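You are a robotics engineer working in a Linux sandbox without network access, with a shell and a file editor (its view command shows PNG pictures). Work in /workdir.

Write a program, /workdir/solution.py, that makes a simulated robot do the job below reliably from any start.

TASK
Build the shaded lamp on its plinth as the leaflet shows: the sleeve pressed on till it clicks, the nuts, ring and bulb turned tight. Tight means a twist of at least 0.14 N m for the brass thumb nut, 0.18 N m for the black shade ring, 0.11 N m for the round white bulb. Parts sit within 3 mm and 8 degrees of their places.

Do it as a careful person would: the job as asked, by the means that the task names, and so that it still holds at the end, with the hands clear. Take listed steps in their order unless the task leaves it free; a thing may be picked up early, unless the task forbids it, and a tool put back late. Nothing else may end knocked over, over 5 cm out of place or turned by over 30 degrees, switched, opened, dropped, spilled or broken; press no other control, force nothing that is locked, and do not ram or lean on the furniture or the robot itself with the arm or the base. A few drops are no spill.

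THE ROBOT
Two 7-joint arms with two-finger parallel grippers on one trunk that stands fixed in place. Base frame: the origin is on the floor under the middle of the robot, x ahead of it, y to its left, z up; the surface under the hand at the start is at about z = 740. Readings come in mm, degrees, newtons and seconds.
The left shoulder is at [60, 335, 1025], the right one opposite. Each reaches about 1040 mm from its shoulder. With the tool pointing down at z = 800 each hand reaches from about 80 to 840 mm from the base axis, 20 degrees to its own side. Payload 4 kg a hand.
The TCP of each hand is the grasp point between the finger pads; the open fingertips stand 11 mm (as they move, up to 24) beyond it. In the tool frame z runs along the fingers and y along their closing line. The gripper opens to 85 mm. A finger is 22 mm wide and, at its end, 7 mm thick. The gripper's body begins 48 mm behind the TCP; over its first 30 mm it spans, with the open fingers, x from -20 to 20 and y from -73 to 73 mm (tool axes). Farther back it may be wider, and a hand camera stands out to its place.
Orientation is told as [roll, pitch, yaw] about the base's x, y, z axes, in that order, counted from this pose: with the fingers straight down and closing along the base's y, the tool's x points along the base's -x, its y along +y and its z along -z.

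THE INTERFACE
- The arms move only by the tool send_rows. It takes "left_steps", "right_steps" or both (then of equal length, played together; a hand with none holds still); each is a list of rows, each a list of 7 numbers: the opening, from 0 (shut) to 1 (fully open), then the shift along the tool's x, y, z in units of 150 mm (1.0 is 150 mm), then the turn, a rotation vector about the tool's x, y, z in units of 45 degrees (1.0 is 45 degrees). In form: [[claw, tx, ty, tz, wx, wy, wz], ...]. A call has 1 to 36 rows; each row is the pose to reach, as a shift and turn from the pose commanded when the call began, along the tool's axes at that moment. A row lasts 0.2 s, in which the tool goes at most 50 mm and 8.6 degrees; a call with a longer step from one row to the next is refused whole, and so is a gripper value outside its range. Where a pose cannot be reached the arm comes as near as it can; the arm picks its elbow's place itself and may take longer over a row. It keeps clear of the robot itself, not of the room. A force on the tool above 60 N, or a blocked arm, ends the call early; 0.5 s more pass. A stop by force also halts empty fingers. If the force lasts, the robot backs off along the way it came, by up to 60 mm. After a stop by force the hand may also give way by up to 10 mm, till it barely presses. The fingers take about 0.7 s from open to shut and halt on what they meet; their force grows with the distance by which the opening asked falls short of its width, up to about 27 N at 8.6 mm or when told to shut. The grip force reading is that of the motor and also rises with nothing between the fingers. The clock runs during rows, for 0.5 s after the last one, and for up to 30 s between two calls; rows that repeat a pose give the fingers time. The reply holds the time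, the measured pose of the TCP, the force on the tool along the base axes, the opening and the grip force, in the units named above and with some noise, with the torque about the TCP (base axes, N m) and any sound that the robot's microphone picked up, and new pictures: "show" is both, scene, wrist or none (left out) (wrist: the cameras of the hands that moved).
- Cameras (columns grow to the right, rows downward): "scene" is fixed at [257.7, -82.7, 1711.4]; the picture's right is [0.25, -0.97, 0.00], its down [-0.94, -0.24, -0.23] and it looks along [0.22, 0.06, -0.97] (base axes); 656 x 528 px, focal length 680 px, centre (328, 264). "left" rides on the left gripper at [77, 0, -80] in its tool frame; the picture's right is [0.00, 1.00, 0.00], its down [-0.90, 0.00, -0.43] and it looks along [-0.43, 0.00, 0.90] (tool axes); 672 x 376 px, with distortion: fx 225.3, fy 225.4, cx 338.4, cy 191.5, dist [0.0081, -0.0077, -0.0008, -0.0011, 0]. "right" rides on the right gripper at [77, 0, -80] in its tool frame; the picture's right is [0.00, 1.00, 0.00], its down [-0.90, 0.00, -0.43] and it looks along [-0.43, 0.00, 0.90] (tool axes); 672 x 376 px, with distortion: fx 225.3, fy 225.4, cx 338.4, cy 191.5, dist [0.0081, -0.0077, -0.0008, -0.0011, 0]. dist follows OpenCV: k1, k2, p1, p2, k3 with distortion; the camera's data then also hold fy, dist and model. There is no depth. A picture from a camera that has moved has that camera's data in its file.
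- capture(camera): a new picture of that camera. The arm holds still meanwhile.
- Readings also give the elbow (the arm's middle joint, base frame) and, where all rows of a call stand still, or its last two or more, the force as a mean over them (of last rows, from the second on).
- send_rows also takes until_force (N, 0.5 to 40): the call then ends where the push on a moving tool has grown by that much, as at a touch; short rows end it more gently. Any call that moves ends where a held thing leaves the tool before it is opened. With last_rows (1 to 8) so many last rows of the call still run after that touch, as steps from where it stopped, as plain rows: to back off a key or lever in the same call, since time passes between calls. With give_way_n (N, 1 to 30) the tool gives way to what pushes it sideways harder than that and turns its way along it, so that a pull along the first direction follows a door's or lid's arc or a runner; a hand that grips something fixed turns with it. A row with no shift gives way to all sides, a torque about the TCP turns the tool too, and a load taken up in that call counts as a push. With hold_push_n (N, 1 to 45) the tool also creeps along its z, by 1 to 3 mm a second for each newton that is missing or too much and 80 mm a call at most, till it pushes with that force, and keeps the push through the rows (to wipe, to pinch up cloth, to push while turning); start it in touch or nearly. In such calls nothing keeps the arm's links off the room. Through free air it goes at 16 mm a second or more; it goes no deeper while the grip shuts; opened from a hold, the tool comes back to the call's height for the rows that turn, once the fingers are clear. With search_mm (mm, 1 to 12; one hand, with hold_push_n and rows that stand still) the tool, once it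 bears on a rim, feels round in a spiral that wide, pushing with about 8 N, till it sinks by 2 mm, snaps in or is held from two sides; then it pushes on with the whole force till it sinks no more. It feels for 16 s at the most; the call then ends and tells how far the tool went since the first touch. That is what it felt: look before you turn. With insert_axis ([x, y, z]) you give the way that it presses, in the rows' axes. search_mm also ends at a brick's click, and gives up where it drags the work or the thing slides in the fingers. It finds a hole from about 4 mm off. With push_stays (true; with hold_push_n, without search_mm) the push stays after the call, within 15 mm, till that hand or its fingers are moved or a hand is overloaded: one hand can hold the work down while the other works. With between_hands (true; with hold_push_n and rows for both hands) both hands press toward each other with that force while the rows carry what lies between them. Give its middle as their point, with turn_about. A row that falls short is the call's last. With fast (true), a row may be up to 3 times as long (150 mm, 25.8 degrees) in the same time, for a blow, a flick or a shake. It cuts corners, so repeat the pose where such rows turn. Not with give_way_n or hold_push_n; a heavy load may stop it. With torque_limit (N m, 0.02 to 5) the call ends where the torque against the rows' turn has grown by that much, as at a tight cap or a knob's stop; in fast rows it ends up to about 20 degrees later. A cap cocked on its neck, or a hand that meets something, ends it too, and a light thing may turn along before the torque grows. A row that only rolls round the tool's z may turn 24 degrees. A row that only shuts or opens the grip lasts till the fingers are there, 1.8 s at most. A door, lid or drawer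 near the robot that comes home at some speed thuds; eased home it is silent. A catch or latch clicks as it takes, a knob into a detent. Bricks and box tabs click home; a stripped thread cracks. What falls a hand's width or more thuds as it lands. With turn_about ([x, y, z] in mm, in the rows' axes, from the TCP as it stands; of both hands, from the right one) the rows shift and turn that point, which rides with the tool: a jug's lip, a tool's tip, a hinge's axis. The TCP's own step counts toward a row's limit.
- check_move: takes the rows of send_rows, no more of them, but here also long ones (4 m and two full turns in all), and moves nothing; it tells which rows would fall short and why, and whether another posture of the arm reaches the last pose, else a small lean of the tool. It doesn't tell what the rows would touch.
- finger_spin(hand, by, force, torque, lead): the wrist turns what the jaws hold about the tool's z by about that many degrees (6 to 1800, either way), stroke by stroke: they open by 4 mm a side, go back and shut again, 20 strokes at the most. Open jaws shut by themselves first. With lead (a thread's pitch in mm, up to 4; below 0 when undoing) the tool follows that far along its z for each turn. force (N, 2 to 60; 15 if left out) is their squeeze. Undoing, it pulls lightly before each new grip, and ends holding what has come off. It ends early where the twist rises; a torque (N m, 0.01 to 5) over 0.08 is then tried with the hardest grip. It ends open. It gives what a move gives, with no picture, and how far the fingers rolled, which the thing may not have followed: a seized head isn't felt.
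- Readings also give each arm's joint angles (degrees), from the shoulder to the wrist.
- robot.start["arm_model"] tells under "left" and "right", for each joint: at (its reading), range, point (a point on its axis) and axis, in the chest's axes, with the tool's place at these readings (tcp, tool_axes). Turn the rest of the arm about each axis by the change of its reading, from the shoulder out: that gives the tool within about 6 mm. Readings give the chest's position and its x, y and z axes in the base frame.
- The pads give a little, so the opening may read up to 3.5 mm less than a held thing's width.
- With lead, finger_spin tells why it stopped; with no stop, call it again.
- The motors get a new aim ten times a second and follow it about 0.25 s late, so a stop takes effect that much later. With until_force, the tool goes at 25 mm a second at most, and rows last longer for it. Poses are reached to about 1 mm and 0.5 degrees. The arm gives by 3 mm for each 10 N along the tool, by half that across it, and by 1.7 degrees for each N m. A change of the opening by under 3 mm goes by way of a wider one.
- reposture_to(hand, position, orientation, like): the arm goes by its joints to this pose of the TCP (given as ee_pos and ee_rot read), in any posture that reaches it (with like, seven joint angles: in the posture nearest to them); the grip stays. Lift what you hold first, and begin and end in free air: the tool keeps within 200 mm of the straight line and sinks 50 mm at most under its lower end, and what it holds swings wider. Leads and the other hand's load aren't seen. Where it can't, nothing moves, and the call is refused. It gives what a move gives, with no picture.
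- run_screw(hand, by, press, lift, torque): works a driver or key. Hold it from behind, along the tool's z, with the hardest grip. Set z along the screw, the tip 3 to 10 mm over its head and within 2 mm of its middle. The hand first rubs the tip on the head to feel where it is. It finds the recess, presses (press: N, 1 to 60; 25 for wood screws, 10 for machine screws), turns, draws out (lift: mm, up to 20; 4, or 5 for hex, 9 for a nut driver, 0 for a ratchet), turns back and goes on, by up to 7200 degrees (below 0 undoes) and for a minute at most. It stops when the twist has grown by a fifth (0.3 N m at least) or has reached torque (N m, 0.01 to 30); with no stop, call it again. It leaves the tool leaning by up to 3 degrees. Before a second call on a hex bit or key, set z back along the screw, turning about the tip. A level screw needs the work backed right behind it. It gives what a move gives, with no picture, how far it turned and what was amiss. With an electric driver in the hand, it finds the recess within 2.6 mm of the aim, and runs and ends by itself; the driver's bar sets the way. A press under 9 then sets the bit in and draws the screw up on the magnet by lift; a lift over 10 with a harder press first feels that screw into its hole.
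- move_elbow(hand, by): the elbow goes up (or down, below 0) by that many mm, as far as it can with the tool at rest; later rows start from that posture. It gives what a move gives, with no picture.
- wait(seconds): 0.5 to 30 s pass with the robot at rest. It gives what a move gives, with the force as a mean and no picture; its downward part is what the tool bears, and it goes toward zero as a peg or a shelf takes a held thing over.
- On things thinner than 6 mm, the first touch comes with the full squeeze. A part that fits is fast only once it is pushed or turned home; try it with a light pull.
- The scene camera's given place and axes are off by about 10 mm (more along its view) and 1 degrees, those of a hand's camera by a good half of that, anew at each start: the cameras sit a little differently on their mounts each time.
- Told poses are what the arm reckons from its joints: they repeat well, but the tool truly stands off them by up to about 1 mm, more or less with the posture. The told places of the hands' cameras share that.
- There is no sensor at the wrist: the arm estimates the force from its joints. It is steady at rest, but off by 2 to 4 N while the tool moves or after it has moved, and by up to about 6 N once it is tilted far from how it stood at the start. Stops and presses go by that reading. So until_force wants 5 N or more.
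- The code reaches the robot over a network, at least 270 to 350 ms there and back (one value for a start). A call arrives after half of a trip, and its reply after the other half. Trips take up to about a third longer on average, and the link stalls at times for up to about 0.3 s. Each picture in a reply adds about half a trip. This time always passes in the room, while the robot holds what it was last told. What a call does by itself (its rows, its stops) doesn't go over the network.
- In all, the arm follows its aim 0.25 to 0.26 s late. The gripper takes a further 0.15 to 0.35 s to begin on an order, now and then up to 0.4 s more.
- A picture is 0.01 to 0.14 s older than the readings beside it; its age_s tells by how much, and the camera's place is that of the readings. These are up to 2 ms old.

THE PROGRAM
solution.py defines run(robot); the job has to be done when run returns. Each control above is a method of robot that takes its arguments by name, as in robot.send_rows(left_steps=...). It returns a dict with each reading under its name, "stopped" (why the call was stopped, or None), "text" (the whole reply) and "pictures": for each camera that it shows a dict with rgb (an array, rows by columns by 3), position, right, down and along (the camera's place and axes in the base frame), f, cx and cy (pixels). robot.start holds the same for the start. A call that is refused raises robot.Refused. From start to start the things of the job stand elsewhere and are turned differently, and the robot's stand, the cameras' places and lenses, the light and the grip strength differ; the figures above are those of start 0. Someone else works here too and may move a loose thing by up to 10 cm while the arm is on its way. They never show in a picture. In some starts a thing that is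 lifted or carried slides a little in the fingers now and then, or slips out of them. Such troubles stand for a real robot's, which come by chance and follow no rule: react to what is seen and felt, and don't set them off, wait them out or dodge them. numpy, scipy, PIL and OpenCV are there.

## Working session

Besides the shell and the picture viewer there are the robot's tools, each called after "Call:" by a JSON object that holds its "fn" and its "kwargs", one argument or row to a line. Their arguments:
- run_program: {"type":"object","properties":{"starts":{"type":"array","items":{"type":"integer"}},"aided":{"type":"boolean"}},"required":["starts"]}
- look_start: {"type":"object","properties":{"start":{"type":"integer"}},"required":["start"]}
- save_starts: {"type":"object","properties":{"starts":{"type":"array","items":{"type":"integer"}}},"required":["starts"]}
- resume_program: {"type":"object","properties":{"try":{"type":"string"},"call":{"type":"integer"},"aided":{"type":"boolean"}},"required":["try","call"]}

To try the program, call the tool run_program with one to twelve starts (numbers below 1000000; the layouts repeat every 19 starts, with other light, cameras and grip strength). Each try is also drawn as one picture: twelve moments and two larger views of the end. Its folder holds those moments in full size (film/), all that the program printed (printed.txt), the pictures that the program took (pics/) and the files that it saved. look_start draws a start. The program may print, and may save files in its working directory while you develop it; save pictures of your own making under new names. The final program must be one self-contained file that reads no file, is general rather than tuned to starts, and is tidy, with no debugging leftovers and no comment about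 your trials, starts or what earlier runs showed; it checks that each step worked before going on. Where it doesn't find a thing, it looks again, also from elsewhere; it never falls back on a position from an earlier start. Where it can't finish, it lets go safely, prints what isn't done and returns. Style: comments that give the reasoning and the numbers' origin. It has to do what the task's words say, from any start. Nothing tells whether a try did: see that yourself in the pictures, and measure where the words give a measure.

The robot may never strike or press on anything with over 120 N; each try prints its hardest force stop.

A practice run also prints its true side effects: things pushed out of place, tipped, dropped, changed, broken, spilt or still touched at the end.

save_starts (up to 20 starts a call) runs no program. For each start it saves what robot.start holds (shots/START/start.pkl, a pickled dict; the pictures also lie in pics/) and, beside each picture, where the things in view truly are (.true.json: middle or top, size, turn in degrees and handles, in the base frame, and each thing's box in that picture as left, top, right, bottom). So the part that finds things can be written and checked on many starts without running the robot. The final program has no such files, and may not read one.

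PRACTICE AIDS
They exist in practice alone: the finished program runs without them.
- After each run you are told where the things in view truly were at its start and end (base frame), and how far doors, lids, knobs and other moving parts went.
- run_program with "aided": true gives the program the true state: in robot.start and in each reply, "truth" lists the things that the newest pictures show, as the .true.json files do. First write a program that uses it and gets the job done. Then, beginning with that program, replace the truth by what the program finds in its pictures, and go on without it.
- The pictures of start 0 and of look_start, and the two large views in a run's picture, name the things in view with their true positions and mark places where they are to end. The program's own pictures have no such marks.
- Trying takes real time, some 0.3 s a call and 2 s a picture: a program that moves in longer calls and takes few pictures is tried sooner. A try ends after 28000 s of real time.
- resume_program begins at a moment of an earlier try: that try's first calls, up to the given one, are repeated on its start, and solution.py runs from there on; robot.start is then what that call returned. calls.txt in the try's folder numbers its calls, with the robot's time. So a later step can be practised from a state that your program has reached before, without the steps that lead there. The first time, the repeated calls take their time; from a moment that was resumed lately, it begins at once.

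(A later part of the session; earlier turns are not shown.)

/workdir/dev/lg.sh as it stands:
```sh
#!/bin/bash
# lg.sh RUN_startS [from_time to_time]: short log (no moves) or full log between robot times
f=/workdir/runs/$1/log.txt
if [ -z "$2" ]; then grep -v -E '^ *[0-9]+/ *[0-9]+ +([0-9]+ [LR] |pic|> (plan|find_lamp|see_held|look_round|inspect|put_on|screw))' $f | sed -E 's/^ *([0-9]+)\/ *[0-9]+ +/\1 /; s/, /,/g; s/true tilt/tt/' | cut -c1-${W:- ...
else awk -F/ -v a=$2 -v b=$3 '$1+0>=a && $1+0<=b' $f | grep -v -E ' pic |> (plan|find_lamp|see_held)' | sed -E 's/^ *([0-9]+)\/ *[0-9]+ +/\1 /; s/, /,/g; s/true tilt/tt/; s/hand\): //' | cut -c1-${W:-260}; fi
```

Call:
{"fn": "run_program", "kwargs": {
  "starts": [245,240,232,233,238,235,239,241,244,231,236,230],
  "aided": true
}}

```text
start 245: the program ran to its end; ended at 1798 s after 928 calls; force stops 0; side effects: none; picture: runs/050_start245/film.png
truly, at the start (base frame, mm): porcelain lamp holder middle [474.0, 138.0, 759.0], turned 86.0 degrees; contact insert middle [409.0, 218.0, 761.0], turned 149.0 degrees; enamel lamp shade middle [436.0, -217.0, 763.0], turned -81.0 degrees; brass thumb nut middle [241.0, 22.0, 750.0], turned 83.0 degrees; brass thumb nut middle [241.0, 200.0, 748.0], turned 37.0 degrees; black holder sleeve middle [231.0, 121.0, 765.0], turned 86.0 degrees; black shade ring middle [243.0, -139.0, 755.0], turned 68.0 degrees; round white bulb middle [235.0, -254.0, 779.0], turned -125.0 degrees; shaded lamp leaflet middle [644.0, -20.0, 873.0], turned -93.0 degrees; orange pin keeper middle [385.0, -363.0, 758.0], turned -90.0 degrees; flat mains blade middle [395.0, -421.0, 766.0], turned -90.0 degrees; flat mains blade middle [395.0, -459.0, 766.0], turned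 -90.0 degrees; lamp plinth middle [425.0, -40.0, 769.0], turned -90.0 degrees; green circuit board middle [315.0, -425.0, 766.0], turned -90.0 degrees; shaded lamp work board middle [375.0, -40.0, 757.0], turned -90.0 degrees; night light leaflet middle [604.0, -555.0, 873.0], turned -90.0 degrees
truly, at the end (base frame, mm): porcelain lamp holder middle [424.0, -39.0, 781.0], turned 88.0 degrees; enamel lamp shade middle [424.0, -40.0, 816.0], turned 57.0 degrees; black holder sleeve middle [424.0, -39.0, 808.0], turned 121.0 degrees; black shade ring middle [424.0, -39.0, 813.0], turned -139.0 degrees; round white bulb middle [424.0, -39.0, 838.0], turned -109.0 degrees; flat mains blade middle [395.0, -459.0, 766.0], turned -90.0 degrees; flat mains blade middle [395.0, -421.0, 766.0], turned -90.0 degrees; night light back shell middle [391.0, -555.0, 783.0], turned -90.0 degrees; green circuit board middle [315.0, -425.0, 766.0], turned -90.0 degrees; orange pin keeper middle [385.0, -363.0, 758.0], turned -90.0 degrees; night light work board middle [350.0, -555.0, 759.0], turned -90.0 degrees; night light leaflet middle [604.0, -555.0, 873.0], turned -90.0 degrees; black panda ear middle [274.0, -605.0, 763.0], turned -90.0 degrees; panda eye middle [328.0, -635.0, 761.0], turned -90.0 degrees; black panda ear middle [274.0, -665.0, 763.0], turned -90.0 degrees; door lever middle [822.0, 412.0, 1021.0], turned to -0.0 degrees (shut 0.0, open 40.0)
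truly, parts that move: door lever turns from 0 (shut) to 40 (open) degrees: -0 at the start, -0 to -0 on the way, -0 at the end
The lamp is built.

start 240: the program ran to its end; ended at 1218 s after 647 calls; force stops 0; side effects: none; picture: runs/050_start240/film.png
truly, at the start (base frame, mm): porcelain lamp holder middle [432.0, 262.0, 759.0], turned -95.0 degrees; contact insert middle [279.0, 79.0, 761.0], turned -58.0 degrees; enamel lamp shade middle [425.0, -108.0, 763.0], turned -15.0 degrees; brass thumb nut middle [292.0, 307.0, 758.0], turned -117.0 degrees; brass thumb nut middle [230.0, -13.0, 746.0], turned -172.0 degrees; black holder sleeve middle [233.0, 260.0, 766.0], turned -90.0 degrees; black shade ring middle [310.0, -55.0, 758.0], turned -90.0 degrees; round white bulb middle [235.0, -155.0, 779.0], turned 89.0 degrees; lamp plinth middle [425.0, 60.0, 769.0], turned -90.0 degrees; shaded lamp leaflet middle [646.0, 38.0, 873.0], turned -95.0 degrees; orange pin keeper middle [385.0, -263.0, 758.0], turned -90.0 degrees; shaded lamp work board middle [375.0, 60.0, 757.0], turned -90.0 degrees; flat mains blade middle [395.0, -321.0, 766.0], turned -90.0 degrees; flat mains blade middle [395.0, -359.0, 766.0], turned -90.0 degrees; green circuit board middle [315.0, -325.0, 766.0], turned -90.0 degrees; night light leaflet middle [604.0, -455.0, 873.0], turned -90.0 degrees
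truly, at the end (base frame, mm): enamel lamp shade middle [425.0, 59.0, 816.0], turned -66.0 degrees; black holder sleeve middle [424.0, 60.0, 808.0], turned -136.0 degrees; black shade ring middle [424.0, 60.0, 813.0], turned -111.0 degrees; round white bulb middle [424.0, 60.0, 838.0], turned -63.0 degrees; night light back shell middle [391.0, -455.0, 783.0], turned -90.0 degrees; flat mains blade middle [395.0, -359.0, 766.0], turned -90.0 degrees; flat mains blade middle [395.0, -321.0, 766.0], turned -90.0 degrees; night light work board middle [350.0, -455.0, 759.0], turned -90.0 degrees; panda eye middle [328.0, -535.0, 761.0], turned -90.0 degrees; black panda ear middle [274.0, -505.0, 763.0], turned -90.0 degrees; night light leaflet middle [604.0, -455.0, 873.0], turned -90.0 degrees; green circuit board middle [315.0, -325.0, 766.0], turned -90.0 degrees; black panda ear middle [274.0, -565.0, 763.0], turned -90.0 degrees; orange pin keeper middle [385.0, -263.0, 758.0], turned -90.0 degrees
truly, parts that move: door lever turns from 0 (shut) to 40 (open) degrees: -0 at the start, -0 to -0 on the way, -0 at the end
The lamp is built.

start 232: the program ran to its end; ended at 1171 s after 577 calls; force stops 0; side effects: none; picture: runs/050_start232/film.png
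truly, at the start (base frame, mm): porcelain lamp holder middle [438.0, 322.0, 759.0], turned -180.0 degrees; contact insert middle [329.0, 37.0, 761.0], turned -88.0 degrees; enamel lamp shade middle [411.0, -116.0, 763.0], turned -170.0 degrees; brass thumb nut middle [297.0, 231.0, 758.0], turned -101.0 degrees; brass thumb nut middle [216.0, 197.0, 750.0], turned 140.0 degrees; black holder sleeve middle [310.0, 299.0, 772.0], turned 20.0 degrees; black shade ring middle [263.0, 46.0, 758.0], turned -84.0 degrees; round white bulb middle [237.0, -47.0, 779.0], turned -15.0 degrees; lamp plinth middle [425.0, 60.0, 769.0], turned -90.0 degrees; shaded lamp leaflet middle [641.0, 59.0, 873.0], turned -85.0 degrees; shaded lamp work board middle [375.0, 60.0, 757.0], turned -90.0 degrees; orange pin keeper middle [385.0, -263.0, 758.0], turned -90.0 degrees; flat mains blade middle [395.0, -321.0, 766.0], turned -90.0 degrees; flat mains blade middle [395.0, -359.0, 766.0], turned -90.0 degrees; green circuit board middle [315.0, -325.0, 766.0], turned -90.0 degrees
truly, at the end (base frame, mm): porcelain lamp holder middle [425.0, 61.0, 781.0], turned 89.0 degrees; contact insert middle [425.0, 62.0, 789.0], turned -59.0 degrees; enamel lamp shade middle [425.0, 62.0, 816.0], turned -175.0 degrees; black holder sleeve middle [425.0, 61.0, 808.0], turned -44.0 degrees; black shade ring middle [425.0, 61.0, 813.0], turned -168.0 degrees; round white bulb middle [425.0, 61.0, 838.0], turned 134.0 degrees; night light back shell middle [391.0, -455.0, 783.0], turned -90.0 degrees; flat mains blade middle [395.0, -359.0, 766.0], turned -90.0 degrees; flat mains blade middle [395.0, -321.0, 766.0], turned -90.0 degrees; night light work board middle [350.0, -455.0,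 759.0], turned -90.0 degrees; panda eye middle [328.0, -535.0, 761.0], turned -90.0 degrees; black panda ear middle [274.0, -505.0, 763.0], turned -90.0 degrees; night light leaflet middle [604.0, -455.0, 873.0], turned -90.0 degrees; green circuit board middle [315.0, -325.0, 766.0], turned -90.0 degrees; black panda ear middle [274.0, -565.0, 763.0], turned -90.0 degrees; orange pin keeper middle [385.0, -263.0, 758.0], turned -90.0 degrees
The lamp is built.

start 233: the program ran to its end; ended at 1155 s after 603 calls; force stops 0; side effects: none; picture: runs/050_start233/film.png
truly, at the start (base frame, mm): porcelain lamp holder middle [550.0, 145.0, 759.0], turned -90.0 degrees; contact insert middle [331.0, -11.0, 749.0], turned -27.0 degrees; enamel lamp shade middle [525.0, -235.0, 763.0], turned -90.0 degrees; brass thumb nut middle [610.0, 71.0, 750.0], turned 85.0 degrees; brass thumb nut middle [437.0, -48.0, 758.0], turned 51.0 degrees; black holder sleeve middle [404.0, 210.0, 772.0], turned -166.0 degrees; black shade ring middle [480.0, 73.0, 758.0], turned 95.0 degrees; round white bulb middle [334.0, -152.0, 779.0], turned -42.0 degrees; orange pin keeper middle [485.0, -363.0, 758.0], turned -90.0 degrees; flat mains blade middle [495.0, -421.0, 766.0], turned -90.0 degrees; green circuit board middle [415.0, -425.0, 766.0], turned -90.0 degrees; flat mains blade middle [495.0, -459.0, 766.0], turned -90.0 degrees; lamp plinth middle [525.0, -40.0, 769.0], turned -90.0 degrees; shaded lamp work board middle [475.0, -40.0, 757.0], turned -90.0 degrees; shaded lamp leaflet middle [753.0, -65.0, 873.0], turned -92.0 degrees; night light back shell middle [491.0, -555.0, 783.0], turned -90.0 degrees
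truly, at the end (base frame, mm): porcelain lamp holder middle [525.0, -40.0, 781.0], turned -92.0 degrees; contact insert middle [525.0, -40.0, 789.0], turned -93.0 degrees; enamel lamp shade middle [526.0, -41.0, 816.0], turned -63.0 degrees; brass thumb nut middle [524.0, -86.0, 786.0], turned -35.0 degrees; black holder sleeve middle [525.0, -40.0, 808.0], turned 178.0 degrees; black shade ring middle [525.0, -40.0, 813.0], turned 64.0 degrees; round white bulb middle [525.0, -40.0, 838.0], turned 107.0 degrees; green circuit board middle [415.0, -425.0, 766.0], turned -90.0 degrees; flat mains blade middle [495.0, -421.0, 766.0], turned -90.0 degrees; flat mains blade middle [495.0, -459.0, 766.0], turned -90.0 degrees; night light back shell middle [491.0, -555.0, 783.0], turned -90.0 degrees; orange pin keeper middle [485.0, -363.0, 758.0], turned -90.0 degrees; black panda ear middle [374.0, -605.0, 763.0], turned -90.0 degrees; night light work board middle [450.0, -555.0, 759.0], turned -90.0 degrees; panda eye middle [428.0, -635.0, 761.0], turned -90.0 degrees; black panda ear middle [374.0, -665.0, 763.0], turned -90.0 degrees
The lamp is built.

start 238: the program ran to its end; ended at 1149 s after 577 calls; force stops 0; side effects: none; picture: runs/050_start238/film.png
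truly, at the start (base frame, mm): porcelain lamp holder middle [499.0, 209.0, 759.0], turned -45.0 degrees; contact insert middle [392.0, 89.0, 761.0], turned -118.0 degrees; enamel lamp shade middle [750.0, -78.0, 763.0], turned -45.0 degrees; brass thumb nut middle [489.0, 124.0, 758.0], turned 41.0 degrees; brass thumb nut middle [578.0, -164.0, 750.0], turned -92.0 degrees; black holder sleeve middle [488.0, 25.0, 772.0], turned -30.0 degrees; black shade ring middle [571.0, -67.0, 758.0], turned -66.0 degrees; round white bulb middle [619.0, -217.0, 779.0], turned 108.0 degrees; lamp plinth middle [612.0, 60.0, 769.0], turned -45.0 degrees; shaded lamp leaflet middle [769.0, 226.0, 873.0], turned -43.0 degrees; shaded lamp work board middle [576.0, 25.0, 757.0], turned -45.0 degrees; green circuit board middle [806.0, -290.0, 766.0], turned -45.0 degrees; orange pin keeper middle [812.0, -197.0, 758.0], turned -45.0 degrees
truly, at the end (base frame, mm): porcelain lamp holder middle [611.0, 61.0, 781.0], turned -46.0 degrees; enamel lamp shade middle [611.0, 62.0, 816.0], turned -1.0 degrees; black holder sleeve middle [611.0, 61.0, 808.0], turned -16.0 degrees; black shade ring middle [611.0, 61.0, 813.0], turned -60.0 degrees; round white bulb middle [611.0, 61.0, 838.0], turned -58.0 degrees; door middle [369.0, 864.0, 999.0], turned to 0.0 degrees (shut 0.0, open 100.0)
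truly, parts that move: door turns from 0 (shut) to 100 (open) degrees: 0 at the start, 0 to 0 on the way, 0 at the end
The lamp is built.

start 235: the program ran to its end; ended at 1101 s after 562 calls; force stops 0; side effects: none; picture: runs/050_start235/film.png
truly, at the start (base frame, mm): porcelain lamp holder middle [513.0, 171.0, 759.0], turned 0.0 degrees; contact insert middle [334.0, 148.0, 749.0], turned -77.0 degrees; enamel lamp shade middle [546.0, -156.0, 763.0], turned -176.0 degrees; brass thumb nut middle [366.0, 279.0, 758.0], turned 17.0 degrees; brass thumb nut middle [607.0, 117.0, 750.0], turned -135.0 degrees; black holder sleeve middle [386.0, 211.0, 772.0], turned -169.0 degrees; black shade ring middle [361.0, -120.0, 758.0], turned 176.0 degrees; round white bulb middle [403.0, 30.0, 791.0], turned -51.0 degrees; lamp plinth middle [525.0, 60.0, 769.0], turned -90.0 degrees; shaded lamp work board middle [475.0, 60.0, 757.0], turned -90.0 degrees; orange pin keeper middle [485.0, -263.0, 758.0], turned -90.0 degrees; flat mains blade middle [495.0, -321.0, 766.0], turned -90.0 degrees; green circuit board middle [415.0, -325.0, 766.0], turned -90.0 degrees; flat mains blade middle [495.0, -359.0, 766.0], turned -90.0 degrees; shaded lamp leaflet middle [739.0, -4.0, 873.0], turned -93.0 degrees; night light back shell middle [491.0, -455.0, 783.0], turned -90.0 degrees
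truly, at the end (base frame, mm): porcelain lamp holder middle [525.0, 61.0, 781.0], turned 89.0 degrees; contact insert middle [526.0, 61.0, 789.0], turned -19.0 degrees; enamel lamp shade middle [526.0, 61.0, 816.0], turned -162.0 degrees; brass thumb nut middle [524.0, 14.0, 786.0], turned -30.0 degrees; brass thumb nut middle [526.0, 106.0, 786.0], turned -86.0 degrees; black holder sleeve middle [525.0, 61.0, 808.0], turned -157.0 degrees; black shade ring middle [525.0, 61.0, 813.0], turned 137.0 degrees; round white bulb middle [525.0, 61.0, 838.0], turned 113.0 degrees; black panda ear middle [374.0, -505.0, 763.0], turned -90.0 degrees; night light back shell middle [491.0, -455.0, 783.0], turned -90.0 degrees; panda eye middle [428.0, -535.0, 761.0], turned -90.0 degrees; night light work board middle [450.0, -455.0, 759.0], turned -90.0 degrees; black panda ear middle [374.0, -565.0, 763.0], turned -90.0 degrees; flat mains blade middle [495.0, -359.0, 766.0], turned -90.0 degrees; green circuit board middle [415.0, -325.0, 766.0], turned -90.0 degrees; flat mains blade middle [495.0, -321.0, 766.0], turned -90.0 degrees
The lamp is built.

start 239: the program ran to its end; ended at 1051 s after 518 calls; force stops 0; side effects: none; picture: runs/050_start239/film.png
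truly, at the start (base frame, mm): porcelain lamp holder middle [459.0, 360.0, 759.0], turned -173.0 degrees; contact insert middle [482.0, 284.0, 761.0], turned -123.0 degrees; enamel lamp shade middle [425.0, -85.0, 763.0], turned -90.0 degrees; brass thumb nut middle [369.0, 387.0, 750.0], turned 67.0 degrees; brass thumb nut middle [299.0, 255.0, 758.0], turned -122.0 degrees; black holder sleeve middle [296.0, 168.0, 772.0], turned 96.0 degrees; black shade ring middle [249.0, 46.0, 758.0], turned 113.0 degrees; round white bulb middle [294.0, -63.0, 791.0], turned 6.0 degrees; lamp plinth middle [425.0, 110.0, 769.0], turned -90.0 degrees; shaded lamp work board middle [375.0, 110.0, 757.0], turned -90.0 degrees; shaded lamp leaflet middle [625.0, 78.0, 873.0], turned -92.0 degrees; orange pin keeper middle [385.0, -213.0, 758.0], turned -90.0 degrees; flat mains blade middle [395.0, -271.0, 766.0], turned -90.0 degrees; green circuit board middle [315.0, -275.0, 766.0], turned -90.0 degrees; flat mains blade middle [395.0, -309.0, 766.0], turned -90.0 degrees
truly, at the end (base frame, mm): porcelain lamp holder middle [425.0, 110.0, 781.0], turned 89.0 degrees; contact insert middle [425.0, 110.0, 789.0], turned -139.0 degrees; enamel lamp shade middle [424.0, 111.0, 816.0], turned -47.0 degrees; brass thumb nut middle [426.0, 156.0, 786.0], turned 14.0 degrees; brass thumb nut middle [424.0, 64.0, 786.0], turned -175.0 degrees; black holder sleeve middle [425.0, 110.0, 808.0], turned 80.0 degrees; black shade ring middle [425.0, 110.0, 813.0], turned 34.0 degrees; round white bulb middle [425.0, 110.0, 838.0], turned 170.0 degrees; night light back shell middle [391.0, -405.0, 783.0], turned -90.0 degrees; panda eye middle [328.0, -485.0, 761.0], turned -90.0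 degrees; night light work board middle [350.0, -405.0, 759.0], turned -90.0 degrees; black panda ear middle [274.0, -455.0, 763.0], turned -90.0 degrees; flat mains blade middle [395.0, -309.0, 766.0], turned -90.0 degrees; black panda ear middle [274.0, -515.0, 763.0], turned -90.0 degrees; night light leaflet middle [604.0, -405.0, 873.0], turned -90.0 degrees; flat mains blade middle [395.0, -271.0, 766.0], turned -90.0 degrees
The lamp is built.

start 241: the program ran to its end; ended at 1295 s after 668 calls; force stops 0; side effects: none; picture: runs/050_start241/film.png
truly, at the start (base frame, mm): porcelain lamp holder middle [586.0, 281.0, 759.0], turned 92.0 degrees; contact insert middle [382.0, 125.0, 761.0], turned -13.0 degrees; enamel lamp shade middle [544.0, -146.0, 763.0], turned 14.0 degrees; brass thumb nut middle [463.0, -37.0, 758.0], turned -7.0 degrees; brass thumb nut middle [341.0, 243.0, 750.0], turned -140.0 degrees; black holder sleeve middle [413.0, 199.0, 772.0], turned 176.0 degrees; black shade ring middle [349.0, -97.0, 758.0], turned 60.0 degrees; round white bulb middle [384.0, 25.0, 791.0], turned -130.0 degrees; lamp plinth middle [525.0, 60.0, 769.0], turned -90.0 degrees; orange pin keeper middle [485.0, -263.0, 758.0], turned -90.0 degrees; shaded lamp work board middle [475.0, 60.0, 757.0], turned -90.0 degrees; shaded lamp leaflet middle [743.0, 47.0, 873.0], turned -87.0 degrees; flat mains blade middle [495.0, -321.0, 766.0], turned -90.0 degrees; flat mains blade middle [495.0, -359.0, 766.0], turned -90.0 degrees; green circuit board middle [415.0, -325.0, 766.0], turned -90.0 degrees; night light back shell middle [491.0, -455.0, 783.0], turned -90.0 degrees
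truly, at the end (base frame, mm): enamel lamp shade middle [526.0, 60.0, 816.0], turned -118.0 degrees; black holder sleeve middle [526.0, 60.0, 808.0], turned -19.0 degrees; black shade ring middle [526.0, 60.0, 813.0], turned -58.0 degrees; round white bulb middle [526.0, 60.0, 838.0], turned 79.0 degrees; black panda ear middle [374.0, -505.0, 763.0], turned -90.0 degrees; night light back shell middle [491.0, -455.0, 783.0], turned -90.0 degrees; panda eye middle [428.0, -535.0, 761.0], turned -90.0 degrees; flat mains blade middle [495.0, -359.0, 766.0], turned -90.0 degrees; night light work board middle [450.0, -455.0, 759.0], turned -90.0 degrees; green circuit board middle [415.0, -325.0, 766.0], turned -90.0 degrees; black panda ear middle [374.0, -565.0, 763.0], turned -90.0 degrees; flat mains blade middle [495.0, -321.0, 766.0], turned -90.0 degrees; orange pin keeper middle [485.0, -263.0, 758.0], turned -90.0 degrees; night light leaflet middle [704.0, -455.0, 873.0], turned -90.0 degrees
The lamp is built.

start 244: the program ran to its end; ended at 1143 s after 608 calls; force stops 0; side effects: lamp nut on the floor; picture: runs/050_start244/film.png
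truly, at the start (base frame, mm): porcelain lamp holder middle [507.0, 197.0, 759.0], turned 103.0 degrees; contact insert middle [389.0, 251.0, 761.0], turned 153.0 degrees; enamel lamp shade middle [525.0, -185.0, 763.0], turned -90.0 degrees; brass thumb nut middle [341.0, 117.0, 748.0], turned 42.0 degrees; brass thumb nut middle [615.0, 274.0, 746.0], turned 77.0 degrees; black holder sleeve middle [372.0, 1.0, 772.0], turned -144.0 degrees; black shade ring middle [379.0, -124.0, 758.0], turned 52.0 degrees; round white bulb middle [407.0, -205.0, 791.0], turned -90.0 degrees; orange pin keeper middle [485.0, -313.0, 758.0], turned -90.0 degrees; flat mains blade middle [495.0, -371.0, 766.0], turned -90.0 degrees; flat mains blade middle [495.0, -409.0, 766.0], turned -90.0 degrees; green circuit board middle [415.0, -375.0, 766.0], turned -90.0 degrees; lamp plinth middle [525.0, 10.0, 769.0], turned -90.0 degrees; shaded lamp work board middle [475.0, 10.0, 757.0], turned -90.0 degrees; shaded lamp leaflet middle [722.0, 6.0, 873.0], turned -92.0 degrees; night light back shell middle [491.0, -505.0, 783.0], turned -90.0 degrees
truly, at the end (base frame, mm): porcelain lamp holder middle [526.0, 10.0, 781.0], turned 90.0 degrees; contact insert middle [419.0, 203.0, 761.0], turned 153.0 degrees; enamel lamp shade middle [414.0, -115.0, 763.0], turned -90.0 degrees; brass thumb nut middle [421.0, 49.0, 758.0], turned 3.0 degrees; black holder sleeve middle [465.0, 135.0, 772.0], turned -114.0 degrees; black shade ring middle [405.0, -21.0, 758.0], turned 52.0 degrees; round white bulb middle [407.0, -205.0, 791.0], turned -90.0 degrees; green circuit board middle [415.0, -375.0, 766.0], turned -90.0 degrees; night light back shell middle [491.0, -505.0,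 783.0], turned -90.0 degrees; flat mains blade middle [495.0, -409.0, 766.0], turned -90.0 degrees; black panda ear middle [374.0, -555.0, 763.0], turned -90.0 degrees; flat mains blade middle [495.0, -371.0, 766.0], turned -90.0 degrees; night light work board middle [450.0, -505.0, 759.0], turned -90.0 degrees; panda eye middle [428.0, -585.0, 761.0], turned -90.0 degrees; orange pin keeper middle [485.0, -313.0, 758.0], turned -90.0 degrees; black panda ear middle [374.0, -615.0, 763.0], turned -90.0 degrees
Stopped: 8 tries at the thumb nut failed. Not done: thumb nut, thumb nut, insert, sleeve, shade, shade ring, bulb

start 231: the program ran to its end; ended at 973 s after 496 calls; force stops 0; side effects: none; picture: runs/050_start231/film.png
truly, at the start (base frame, mm): porcelain lamp holder middle [581.0, 285.0, 759.0], turned 101.0 degrees; contact insert middle [401.0, 164.0, 761.0], turned 92.0 degrees; enamel lamp shade middle [525.0, -135.0, 763.0], turned -90.0 degrees; brass thumb nut middle [527.0, 159.0, 758.0], turned 38.0 degrees; brass thumb nut middle [410.0, 283.0, 758.0], turned -142.0 degrees; black holder sleeve middle [332.0, 197.0, 766.0], turned 155.0 degrees; black shade ring middle [378.0, 19.0, 758.0], turned -21.0 degrees; round white bulb middle [382.0, 103.0, 791.0], turned -1.0 degrees; lamp plinth middle [525.0, 60.0, 769.0], turned -90.0 degrees; shaded lamp work board middle [475.0, 60.0, 757.0], turned -90.0 degrees; orange pin keeper middle [485.0, -263.0, 758.0], turned -90.0 degrees; flat mains blade middle [495.0, -321.0, 766.0], turned -90.0 degrees; shaded lamp leaflet middle [748.0, 29.0, 873.0], turned -91.0 degrees; green circuit board middle [415.0, -325.0, 766.0], turned -90.0 degrees; flat mains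 blade middle [495.0, -359.0, 766.0], turned -90.0 degrees
truly, at the end (base frame, mm): porcelain lamp holder middle [526.0, 59.0, 781.0], turned 89.0 degrees; contact insert middle [526.0, 60.0, 789.0], turned 106.0 degrees; enamel lamp shade middle [525.0, 60.0, 816.0], turned -47.0 degrees; brass thumb nut middle [526.0, 106.0, 786.0], turned -7.0 degrees; brass thumb nut middle [524.0, 14.0, 786.0], turned 160.0 degrees; black holder sleeve middle [526.0, 59.0, 808.0], turned 101.0 degrees; black shade ring middle [526.0, 59.0, 813.0], turned -40.0 degrees; round white bulb middle [526.0, 59.0, 838.0], turned 163.0 degrees; black panda ear middle [374.0, -505.0, 763.0], turned -90.0 degrees; night light back shell middle [491.0, -455.0, 783.0], turned -90.0 degrees; panda eye middle [428.0, -535.0, 761.0], turned -90.0 degrees; black panda ear middle [374.0, -565.0, 763.0], turned -90.0 degrees; night light work board middle [450.0, -455.0, 759.0], turned -90.0 degrees; flat mains blade middle [495.0, -359.0, 766.0], turned -90.0 degrees; green circuit board middle [415.0, -325.0, 766.0], turned -90.0 degrees; flat mains blade middle [495.0, -321.0, 766.0], turned -90.0 degrees
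The lamp is built.

start 236: the program ran to its end; ended at 1147 s after 587 calls; force stops 0; side effects: none; picture: runs/050_start236/film.png
truly, at the start (base frame, mm): porcelain lamp holder middle [554.0, 115.0, 759.0], turned 72.0 degrees; contact insert middle [340.0, 229.0, 754.0], turned -95.0 degrees; enamel lamp shade middle [543.0, -196.0, 763.0], turned 92.0 degrees; brass thumb nut middle [333.0, 173.0, 746.0], turned 60.0 degrees; brass thumb nut middle [388.0, 116.0, 758.0], turned 32.0 degrees; black holder sleeve middle [378.0, 39.0, 772.0], turned -68.0 degrees; black shade ring middle [342.0, -288.0, 754.0], turned 178.0 degrees; round white bulb middle [418.0, -53.0, 791.0], turned 85.0 degrees; orange pin keeper middle [485.0, -363.0, 758.0], turned -90.0 degrees; flat mains blade middle [495.0, -421.0, 766.0], turned -90.0 degrees; flat mains blade middle [495.0, -459.0, 766.0], turned -90.0 degrees; green circuit board middle [415.0, -425.0, 766.0], turned -90.0 degrees; lamp plinth middle [525.0, -40.0, 769.0], turned -90.0 degrees; night light back shell middle [491.0, -555.0, 783.0], turned -90.0 degrees; shaded lamp work board middle [475.0, -40.0, 757.0], turned -90.0 degrees; night light leaflet middle [704.0, -555.0, 873.0], turned -90.0 degrees
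truly, at the end (base frame, mm): enamel lamp shade middle [525.0, -41.0, 816.0], turned 136.0 degrees; black holder sleeve middle [526.0, -40.0, 808.0], turned -100.0 degrees; black shade ring middle [526.0, -40.0, 813.0], turned -141.0 degrees; round white bulb middle [526.0, -40.0, 838.0], turned -81.0 degrees; green circuit board middle [415.0, -425.0, 766.0], turned -90.0 degrees; flat mains blade middle [495.0, -421.0, 766.0], turned -90.0 degrees; flat mains blade middle [495.0, -459.0, 766.0], turned -90.0 degrees; night light back shell middle [491.0, -555.0, 783.0], turned -90.0 degrees; orange pin keeper middle [485.0, -363.0, 758.0], turned -90.0 degrees; black panda ear middle [374.0, -605.0, 763.0], turned -90.0 degrees; night light work board middle [450.0, -555.0, 759.0], turned -90.0 degrees; panda eye middle [428.0, -635.0, 761.0], turned -90.0 degrees; black panda ear middle [374.0, -665.0, 763.0], turned -90.0 degrees; night light leaflet middle [704.0, -555.0, 873.0], turned -90.0 degrees
The lamp is built.

start 230: the program ran to its end; ended at 1076 s after 542 calls; force stops 0; side effects: none; picture: runs/050_start230/film.png
truly, at the start (base frame, mm): porcelain lamp holder middle [250.0, -93.0, 758.0], turned -111.0 degrees; contact insert middle [334.0, 138.0, 761.0], turned -99.0 degrees; enamel lamp shade middle [425.0, -285.0, 763.0], turned -90.0 degrees; brass thumb nut middle [332.0, -43.0, 758.0], turned 118.0 degrees; brass thumb nut middle [439.0, 87.0, 758.0], turned -35.0 degrees; black holder sleeve middle [300.0, 55.0, 772.0], turned -100.0 degrees; black shade ring middle [285.0, -208.0, 758.0], turned 57.0 degrees; round white bulb middle [307.0, -305.0, 791.0], turned -90.0 degrees; night light leaflet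 middle [604.0, -605.0, 873.0], turned -90.0 degrees; flat mains blade middle [395.0, -509.0, 766.0], turned -90.0 degrees; night light back shell middle [391.0, -605.0, 783.0], turned -90.0 degrees; flat mains blade middle [395.0, -471.0, 766.0], turned -90.0 degrees; shaded lamp leaflet middle [658.0, -61.0, 873.0], turned -90.0 degrees; orange pin keeper middle [385.0, -413.0, 758.0], turned -90.0 degrees; night light work board middle [350.0, -605.0, 759.0], turned -90.0 degrees; lamp plinth middle [425.0, -90.0, 769.0], turned -90.0 degrees
truly, at the end (base frame, mm): enamel lamp shade middle [424.0, -89.0, 816.0], turned -62.0 degrees; black holder sleeve middle [425.0, -90.0, 808.0], turned -87.0 degrees; black shade ring middle [425.0, -90.0, 813.0], turned 63.0 degrees; round white bulb middle [425.0, -90.0, 838.0], turned 103.0 degrees; flat mains blade middle [395.0, -471.0, 766.0], turned -90.0 degrees; flat mains blade middle [395.0, -509.0, 766.0], turned -90.0 degrees; orange pin keeper middle [385.0, -413.0, 758.0], turned -90.0 degrees; green circuit board middle [315.0, -475.0, 766.0], turned -90.0 degrees; night light back shell middle [391.0, -605.0, 783.0], turned -90.0 degrees; night light work board middle [350.0, -605.0, 759.0], turned -90.0 degrees; night light leaflet middle [604.0, -605.0, 873.0], turned -90.0 degrees; black panda ear middle [274.0, -655.0, 763.0], turned -90.0 degrees
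truly, parts that move: door lever turns from 0 (shut) to 40 (open) degrees: -0 at the start, -0 to -0 on the way, -0 at the end
The lamp is built.
```

```bash
cd /workdir; W=230 dev/lg.sh 050_start244 | grep -v check | head -250
```

```text
0 > survey
10 off [-0.8,-0.7,-1.7]
12 off [-1.9,-0.6,-0.1]
16 off [0.3,-1.2,-0.9]
51 locate shade (137,192) [525.3,-185.0,762.5] tilt 0 | err [0.3,0.0,-0.5] tt 0 5.7s
51 locate holder (137,192) [506.8,196.7,759.0] tilt 0 | err [-0.2,-0.3,-0.0] tt 0 11.0s
51 locate bulb (137,192) [407.2,-204.7,791.3] tilt 0 | err [0.2,0.3,0.3] tt 0 5.6s
51 locate shade ring (137,192) [379.4,-123.7,758.2] tilt 0 | err [0.4,0.3,0.2] tt 0 10.5s
51 locate sleeve (137,192) [372.0,1.2,771.9] tilt 0 | err [-0.0,0.2,-0.1] tt 0 14.7s
51 locate insert (137,192) [388.8,251.1,761.0] tilt 0 | err [-0.2,0.1,0.0] tt 0 13.1s
51 locate thumb nut (137,192) [614.8,273.0,746.0] tilt 0 | err [-0.2,-1.0,0.0] tt 0 14.9s
51 locate thumb nut (137,192) [341.6,116.5,748.2] tilt 39 | err [0.6,-0.5,0.2] tt 40 13.8s
51 < survey board [475.0,10.0,740.0] mounts [[-1.9,-0.4,8.8,0.4,0.4,-0.5],[3.1,2.5,6.3,-0.2,0.1,-0.5]] plinth [525.2,10.2,752.1]
51 === mount holder at call 34
51 > pick_up holder
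86 < plan left final True lean 0 grasp [0.0,0.0,23.8] open 62 picktilt 0 posture [-27.8,43.5,-33.3,471.6] -> [525.2,10.2,774.1] tilt 0 posture [-33.9,56.9,-46.6,573.3]
94 locate holder (87,87) [506.9,196.5,759.0] tilt 0 | err [-0.1,-0.5,-0.0] tt 0 11.3s
94 < plan left final True lean 0 grasp [0.0,0.0,23.8] open 62 picktilt 0 posture [-28.0,43.5,-33.3,471.8] -> [525.2,10.2,774.1] tilt 0 posture [-33.9,56.9,-46.6,573.3]
111 < see_held moved [-0.1,0.3,0.2] 0.0deg shares [0.49,0.17,0.29,0.49] [525.1,10.3,812.3] tilt 0 | err [-0.9,-0.7,0.3] tt 0
111 < find_lamp plinth moved [-0.7,-0.7,0.0] 0.12deg share 0.60 n 596 [524.5,9.5,769.6] tilt 0 | err [-0.5,-0.5,0.6] tt 0
116 off [0.6,-0.0,2.8]
117 off [0.5,0.1,2.7]
126 < find_lamp plinth moved [0.7,-0.6,0.0] 0.21deg share 0.55 n 943 [525.3,8.9,769.6] tilt 0 | err [0.3,-1.1,0.6] tt 0
126 < inspect left 0.3 shares [0.51,0.51,0.51] [525.2,8.9,781.4] tilt 0 | err [-0.8,-1.1,0.4] tt 0
126 ## The holder is on.
126 === mount thumb nut at call 64
126 > pick_up thumb nut
126 < plan left final True lean 0 grasp [-4.0,0.0,29.0] open 40 picktilt 0 posture [29.1,53.0,-42.9,564.6] -> [525.1,-36.1,780.0] tilt 0 posture [-3.3,62.1,-51.3,606.0]
136 locate thumb nut (87,87) [616.1,273.4,746.0] tilt 0 | err [1.1,-0.6,0.0] tt 0 5.7s
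136 < plan left final True lean 0 grasp [-4.0,0.0,29.0] open 40 picktilt 0 posture [29.0,53.2,-43.1,565.8] -> [525.1,-36.1,780.0] tilt 0 posture [-3.3,62.1,-51.3,606.0]
148 ! put_on stopped in row 11 (left hand): the held thing left the tool; the commanded pose is now the measured one
148 ## The thumb nut is not on yet: stopped in row 11 (left hand): the held thing left the tool; the commanded pose is now the measured one.
148 > recover
150 off [0.4,3.5,0.2]
150 > straighten
153 off [0.1,2.7,0.0]
160 === mount thumb nut at call 80
160 > pick_up thumb nut
160 < plan left final True lean 0 grasp [0.0,0.0,29.0] open 40 picktilt 0 posture [-115.6,58.4,-48.2,562.8] -> [525.1,-36.1,780.0] tilt 0 posture [-63.2,61.6,-50.9,602.3]
165 off [-0.7,1.4,0.8]
170 locate thumb nut (87,87) NONE 0.9s
193 locate thumb nut (137,192) NONE 0.6s
201 off [0.5,0.5,-1.7]
204 off [1.2,-1.3,-1.3]
218 locate thumb nut (137,192) NONE 0.6s
242 locate thumb nut (137,192) NONE 0.7s
248 off [0.6,1.1,-0.9]
254 off [0.7,-1.2,1.0]
257 off [0.1,1.1,1.0]
272 locate thumb nut (137,192) NONE 1.0s
272 ! pick_up the thumb nut is not to be seen
272 ## The thumb nut is not on yet: the thumb nut is not to be seen.
272 > recover
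272 > straighten
286 > make_room thumb nut
286 > pick_up insert
286 < plan right final False lean 0 grasp [0.0,0.0,34.1] open 46 picktilt 0 posture [77.6,71.4,-58.3,675.4] -> [425.0,-50.0,751.9] tilt 0 posture [79.9,44.2,-34.1,468.1]
296 off [0.0,-0.2,1.7]
296 locate insert (87,87) [389.1,251.6,761.0] tilt 0 | err [0.1,0.6,0.0] tt 0 1.3s
296 < plan right final False lean 0 grasp [0.0,0.0,34.1] open 46 picktilt 0 posture [77.7,71.5,-58.4,676.0] -> [425.0,-50.0,751.9] tilt 0 posture [79.9,44.2,-34.1,468.1]
308 ! pick_up the fingers closed to 0.0 mm on the insert
308 ! make_room the fingers closed to 0.0 mm on the insert
308 ## The thumb nut is not on yet: the fingers closed to 0.0 mm on the insert.
308 > recover
308 > straighten
315 === mount thumb nut at call 167
315 > pick_up thumb nut
337 locate thumb nut (137,192) [346.4,105.7,756.9] tilt 116 | err [5.4,-11.3,8.9] tt 40 1.0s
350 < plan left final False lean 110 grasp [-18.9,0.0,-9.4] open 40 picktilt 28 posture [-106.9,69.8,-47.6,486.8] -> [414.8,47.0,762.5] tilt 90 posture [-42.4,51.3,-19.9,431.8]
361 locate thumb nut (87,87) NONE 0.7s
382 locate thumb nut (137,192) NONE 1.8s
410 locate thumb nut (137,192) NONE 2.2s
438 locate thumb nut (137,192) NONE 2.3s
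467 locate thumb nut (137,192) [419.4,202.8,765.2] tilt 0 | err [78.4,85.8,17.2] tt 40 2.9s
467 locate insert (87,87) NONE 0.3s
467 < plan right final True lean 0 grasp [0.0,0.0,29.0] open 40 picktilt 0 posture [-100.4,66.9,-55.1,650.5] -> [525.1,-36.1,780.0] tilt 0 posture [5.1,56.3,-46.2,560.4]
479 locate thumb nut (87,87) [416.7,204.9,758.0] tilt 0 | err [75.7,87.9,10.0] tt 40 2.6s
479 locate insert (87,87) [420.3,201.7,763.5] tilt 6 | err [1.3,-1.3,2.5] tt 0 1.3s
479 < plan None
494 ! pick_up neither hand can get at the thumb nut
494 ## The thumb nut is not on yet: neither hand can get at the thumb nut.
494 > recover
494 > straighten
508 > make_room thumb nut
508 > nudge thumb nut
508 > pick_up thumb nut
508 < plan right final False lean 40 grasp [7.4,0.0,29.2] open 40 picktilt 9 posture [103.4,36.4,-30.8,494.6] -> [420.0,50.0,752.0] tilt 0 posture [114.8,39.7,-35.7,506.1]
523 off [-0.9,-0.2,-1.5]
527 locate thumb nut (87,87) [342.1,117.9,746.7] tilt 30 | err [1.1,0.9,-1.3] tt 40 1.5s
527 locate thumb nut (87,87) NONE 0.6s
527 < plan right final False lean 30 grasp [3.6,0.0,30.2] open 40 picktilt 7 posture [97.7,38.2,-31.1,498.8] -> [420.0,50.0,752.0] tilt 0 posture [115.8,61.5,-61.3,583.5]
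543 > set_down
546 < see_held moved [-0.0,0.5,-1.6] 6.0deg shares [0.14,0.53,0.48,0.54] [420.3,50.4,780.0] tilt 6 | err [0.3,1.4,1.0] tt 11
552 === mount thumb nut at call 280
552 > pick_up thumb nut
552 < plan None
569 locate thumb nut (87,87) NONE 0.3s
588 locate thumb nut (137,192) NONE 0.6s
613 locate thumb nut (137,192) NONE 1.0s
640 locate thumb nut (137,192) NONE 1.0s
650 off [0.3,1.1,1.1]
667 locate thumb nut (137,192) NONE 1.1s
667 ! pick_up the thumb nut is not to be seen
667 ## The thumb nut is not on yet: the thumb nut is not to be seen.
667 > recover
667 > straighten
680 > make_room thumb nut
680 > pick_up sleeve
680 < plan left final False lean 0 grasp [0.0,0.0,46.0] open 57 picktilt 0 posture [-71.5,45.2,-35.2,464.4] -> [465.0,135.0,752.1] tilt 0 posture [-61.8,44.7,-34.7,459.1]
689 locate sleeve (87,87) [371.6,0.7,771.9] tilt 0 | err [-0.4,-0.3,-0.1] tt 0 1.2s
689 < plan left final False lean 0 grasp [0.0,0.0,46.0] open 57 picktilt 0 posture [-71.4,45.2,-35.2,464.5] -> [465.0,135.0,752.1] tilt 0 posture [-61.8,44.7,-34.7,459.1]
698 > set_down
702 < see_held moved [-0.0,0.2,0.7] 0.0deg shares [0.53,0.31,0.36,0.53] [465.1,134.5,791.3] tilt 0 | err [0.1,-0.5,-0.7] tt 0
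708 === mount thumb nut at call 365
718 < find_lamp plinth moved [-0.6,0.6,0.0] 0.12deg share 0.64 n 886 [524.6,9.5,769.6] tilt 0 | err [-0.4,-0.5,0.6] tt 0
739 locate thumb nut (137,192) NONE 0.6s
765 locate thumb nut (137,192) NONE 0.7s
791 locate thumb nut (137,192) NONE 0.9s
819 locate thumb nut (137,192) NONE 1.1s
819 ! inspect the thumb nut is not to be seen
819 ## The thumb nut is not on yet: the thumb nut is not to be seen.
819 > recover
819 > straighten
832 > make_room thumb nut
832 > pick_up shade ring
832 < plan right final False lean 0 grasp [0.0,0.0,26.2] open 73 picktilt 0 posture [73.6,36.0,-24.7,387.7] -> [405.0,-20.0,751.7] tilt 0 posture [75.4,43.6,-33.4,471.0]
836 off [-1.3,-1.9,-0.7]
839 off [-0.5,-1.0,-1.3]
840 locate shade ring (87,87) [379.5,-123.9,758.2] tilt 0 | err [0.5,0.1,0.2] tt 0 1.0s
840 < plan right final False lean 0 grasp [0.0,0.0,26.2] open 73 picktilt 0 posture [73.6,36.0,-24.7,387.7] -> [405.0,-20.0,751.7] tilt 0 posture [75.4,43.6,-33.4,471.0]
850 > set_down
852 < see_held moved [-0.0,0.4,-0.5] 0.0deg shares [0.62,0.23,0.31,0.61] [404.7,-19.5,777.9] tilt 0 | err [0.7,0.5,-0.1] tt 0
859 === mount thumb nut at call 452
865 < find_lamp plinth moved [0.8,1.4,0.0] 0.04deg share 0.53 n 1064 [525.5,10.9,769.6] tilt 0 | err [0.5,0.9,0.6] tt 0
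888 locate thumb nut (137,192) NONE 0.6s
911 locate thumb nut (137,192) NONE 0.7s
937 locate thumb nut (137,192) NONE 0.9s
965 locate thumb nut (137,192) NONE 1.1s
965 ! inspect the thumb nut is not to be seen
965 ## The thumb nut is not on yet: the thumb nut is not to be seen.
965 > recover
965 > straighten
979 > make_room thumb nut
979 > pick_up shade
981 < plan right final False lean 47 grasp [67.2,-0.0,28.5] open 10 picktilt 47 posture [-78.2,70.9,3.1,365.4] -> [415.0,-115.0,751.9] tilt 0 posture [-84.5,73.4,-12.3,381.8]
993 locate shade (87,87) [526.0,-185.7,762.5] tilt 0 | err [1.0,-0.7,-0.5] tt 0 0.9s
993 < plan right final False lean 47 grasp [67.2,-0.0,28.5] open 10 picktilt 47 posture [-78.1,70.8,3.2,365.2] -> [415.0,-115.0,751.9] tilt 0 posture [-84.5,73.4,-12.3,381.8]
1002 > set_down
1006 < see_held moved [-0.6,0.2,-0.4] 0.5deg shares [0.89,0.89,0.89,0.69] [414.8,-115.6,783.0] tilt 1 | err [-0.2,-0.6,-0.0] tt 0
1012 === mount thumb nut at call 538
1021 off [0.9,-0.1,-1.3]
1021 < find_lamp plinth moved [0.0,-0.7,0.0] 0.07deg share 0.51 n 1002 [525.5,10.1,769.6] tilt 0 | err [0.5,0.1,0.6] tt 0
1033 off [-0.4,1.5,-0.9]
1044 locate thumb nut (137,192) NONE 0.6s
1071 locate thumb nut (137,192) NONE 0.9s
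1098 locate thumb nut (137,192) NONE 0.9s
1115 off [0.5,-1.4,-1.5]
1125 locate thumb nut (137,192) NONE 1.1s
1125 ! inspect the thumb nut is not to be seen
1125 ## The thumb nut is not on yet: the thumb nut is not to be seen.
1125 ## Stopped: 8 tries at the thumb nut failed. Not done: thumb nut,thumb nut,insert,sleeve,shade,shade ring,bulb
1125 > recover
1125 > straighten
1143 aim error median [0.29 0.34 0.32]
```

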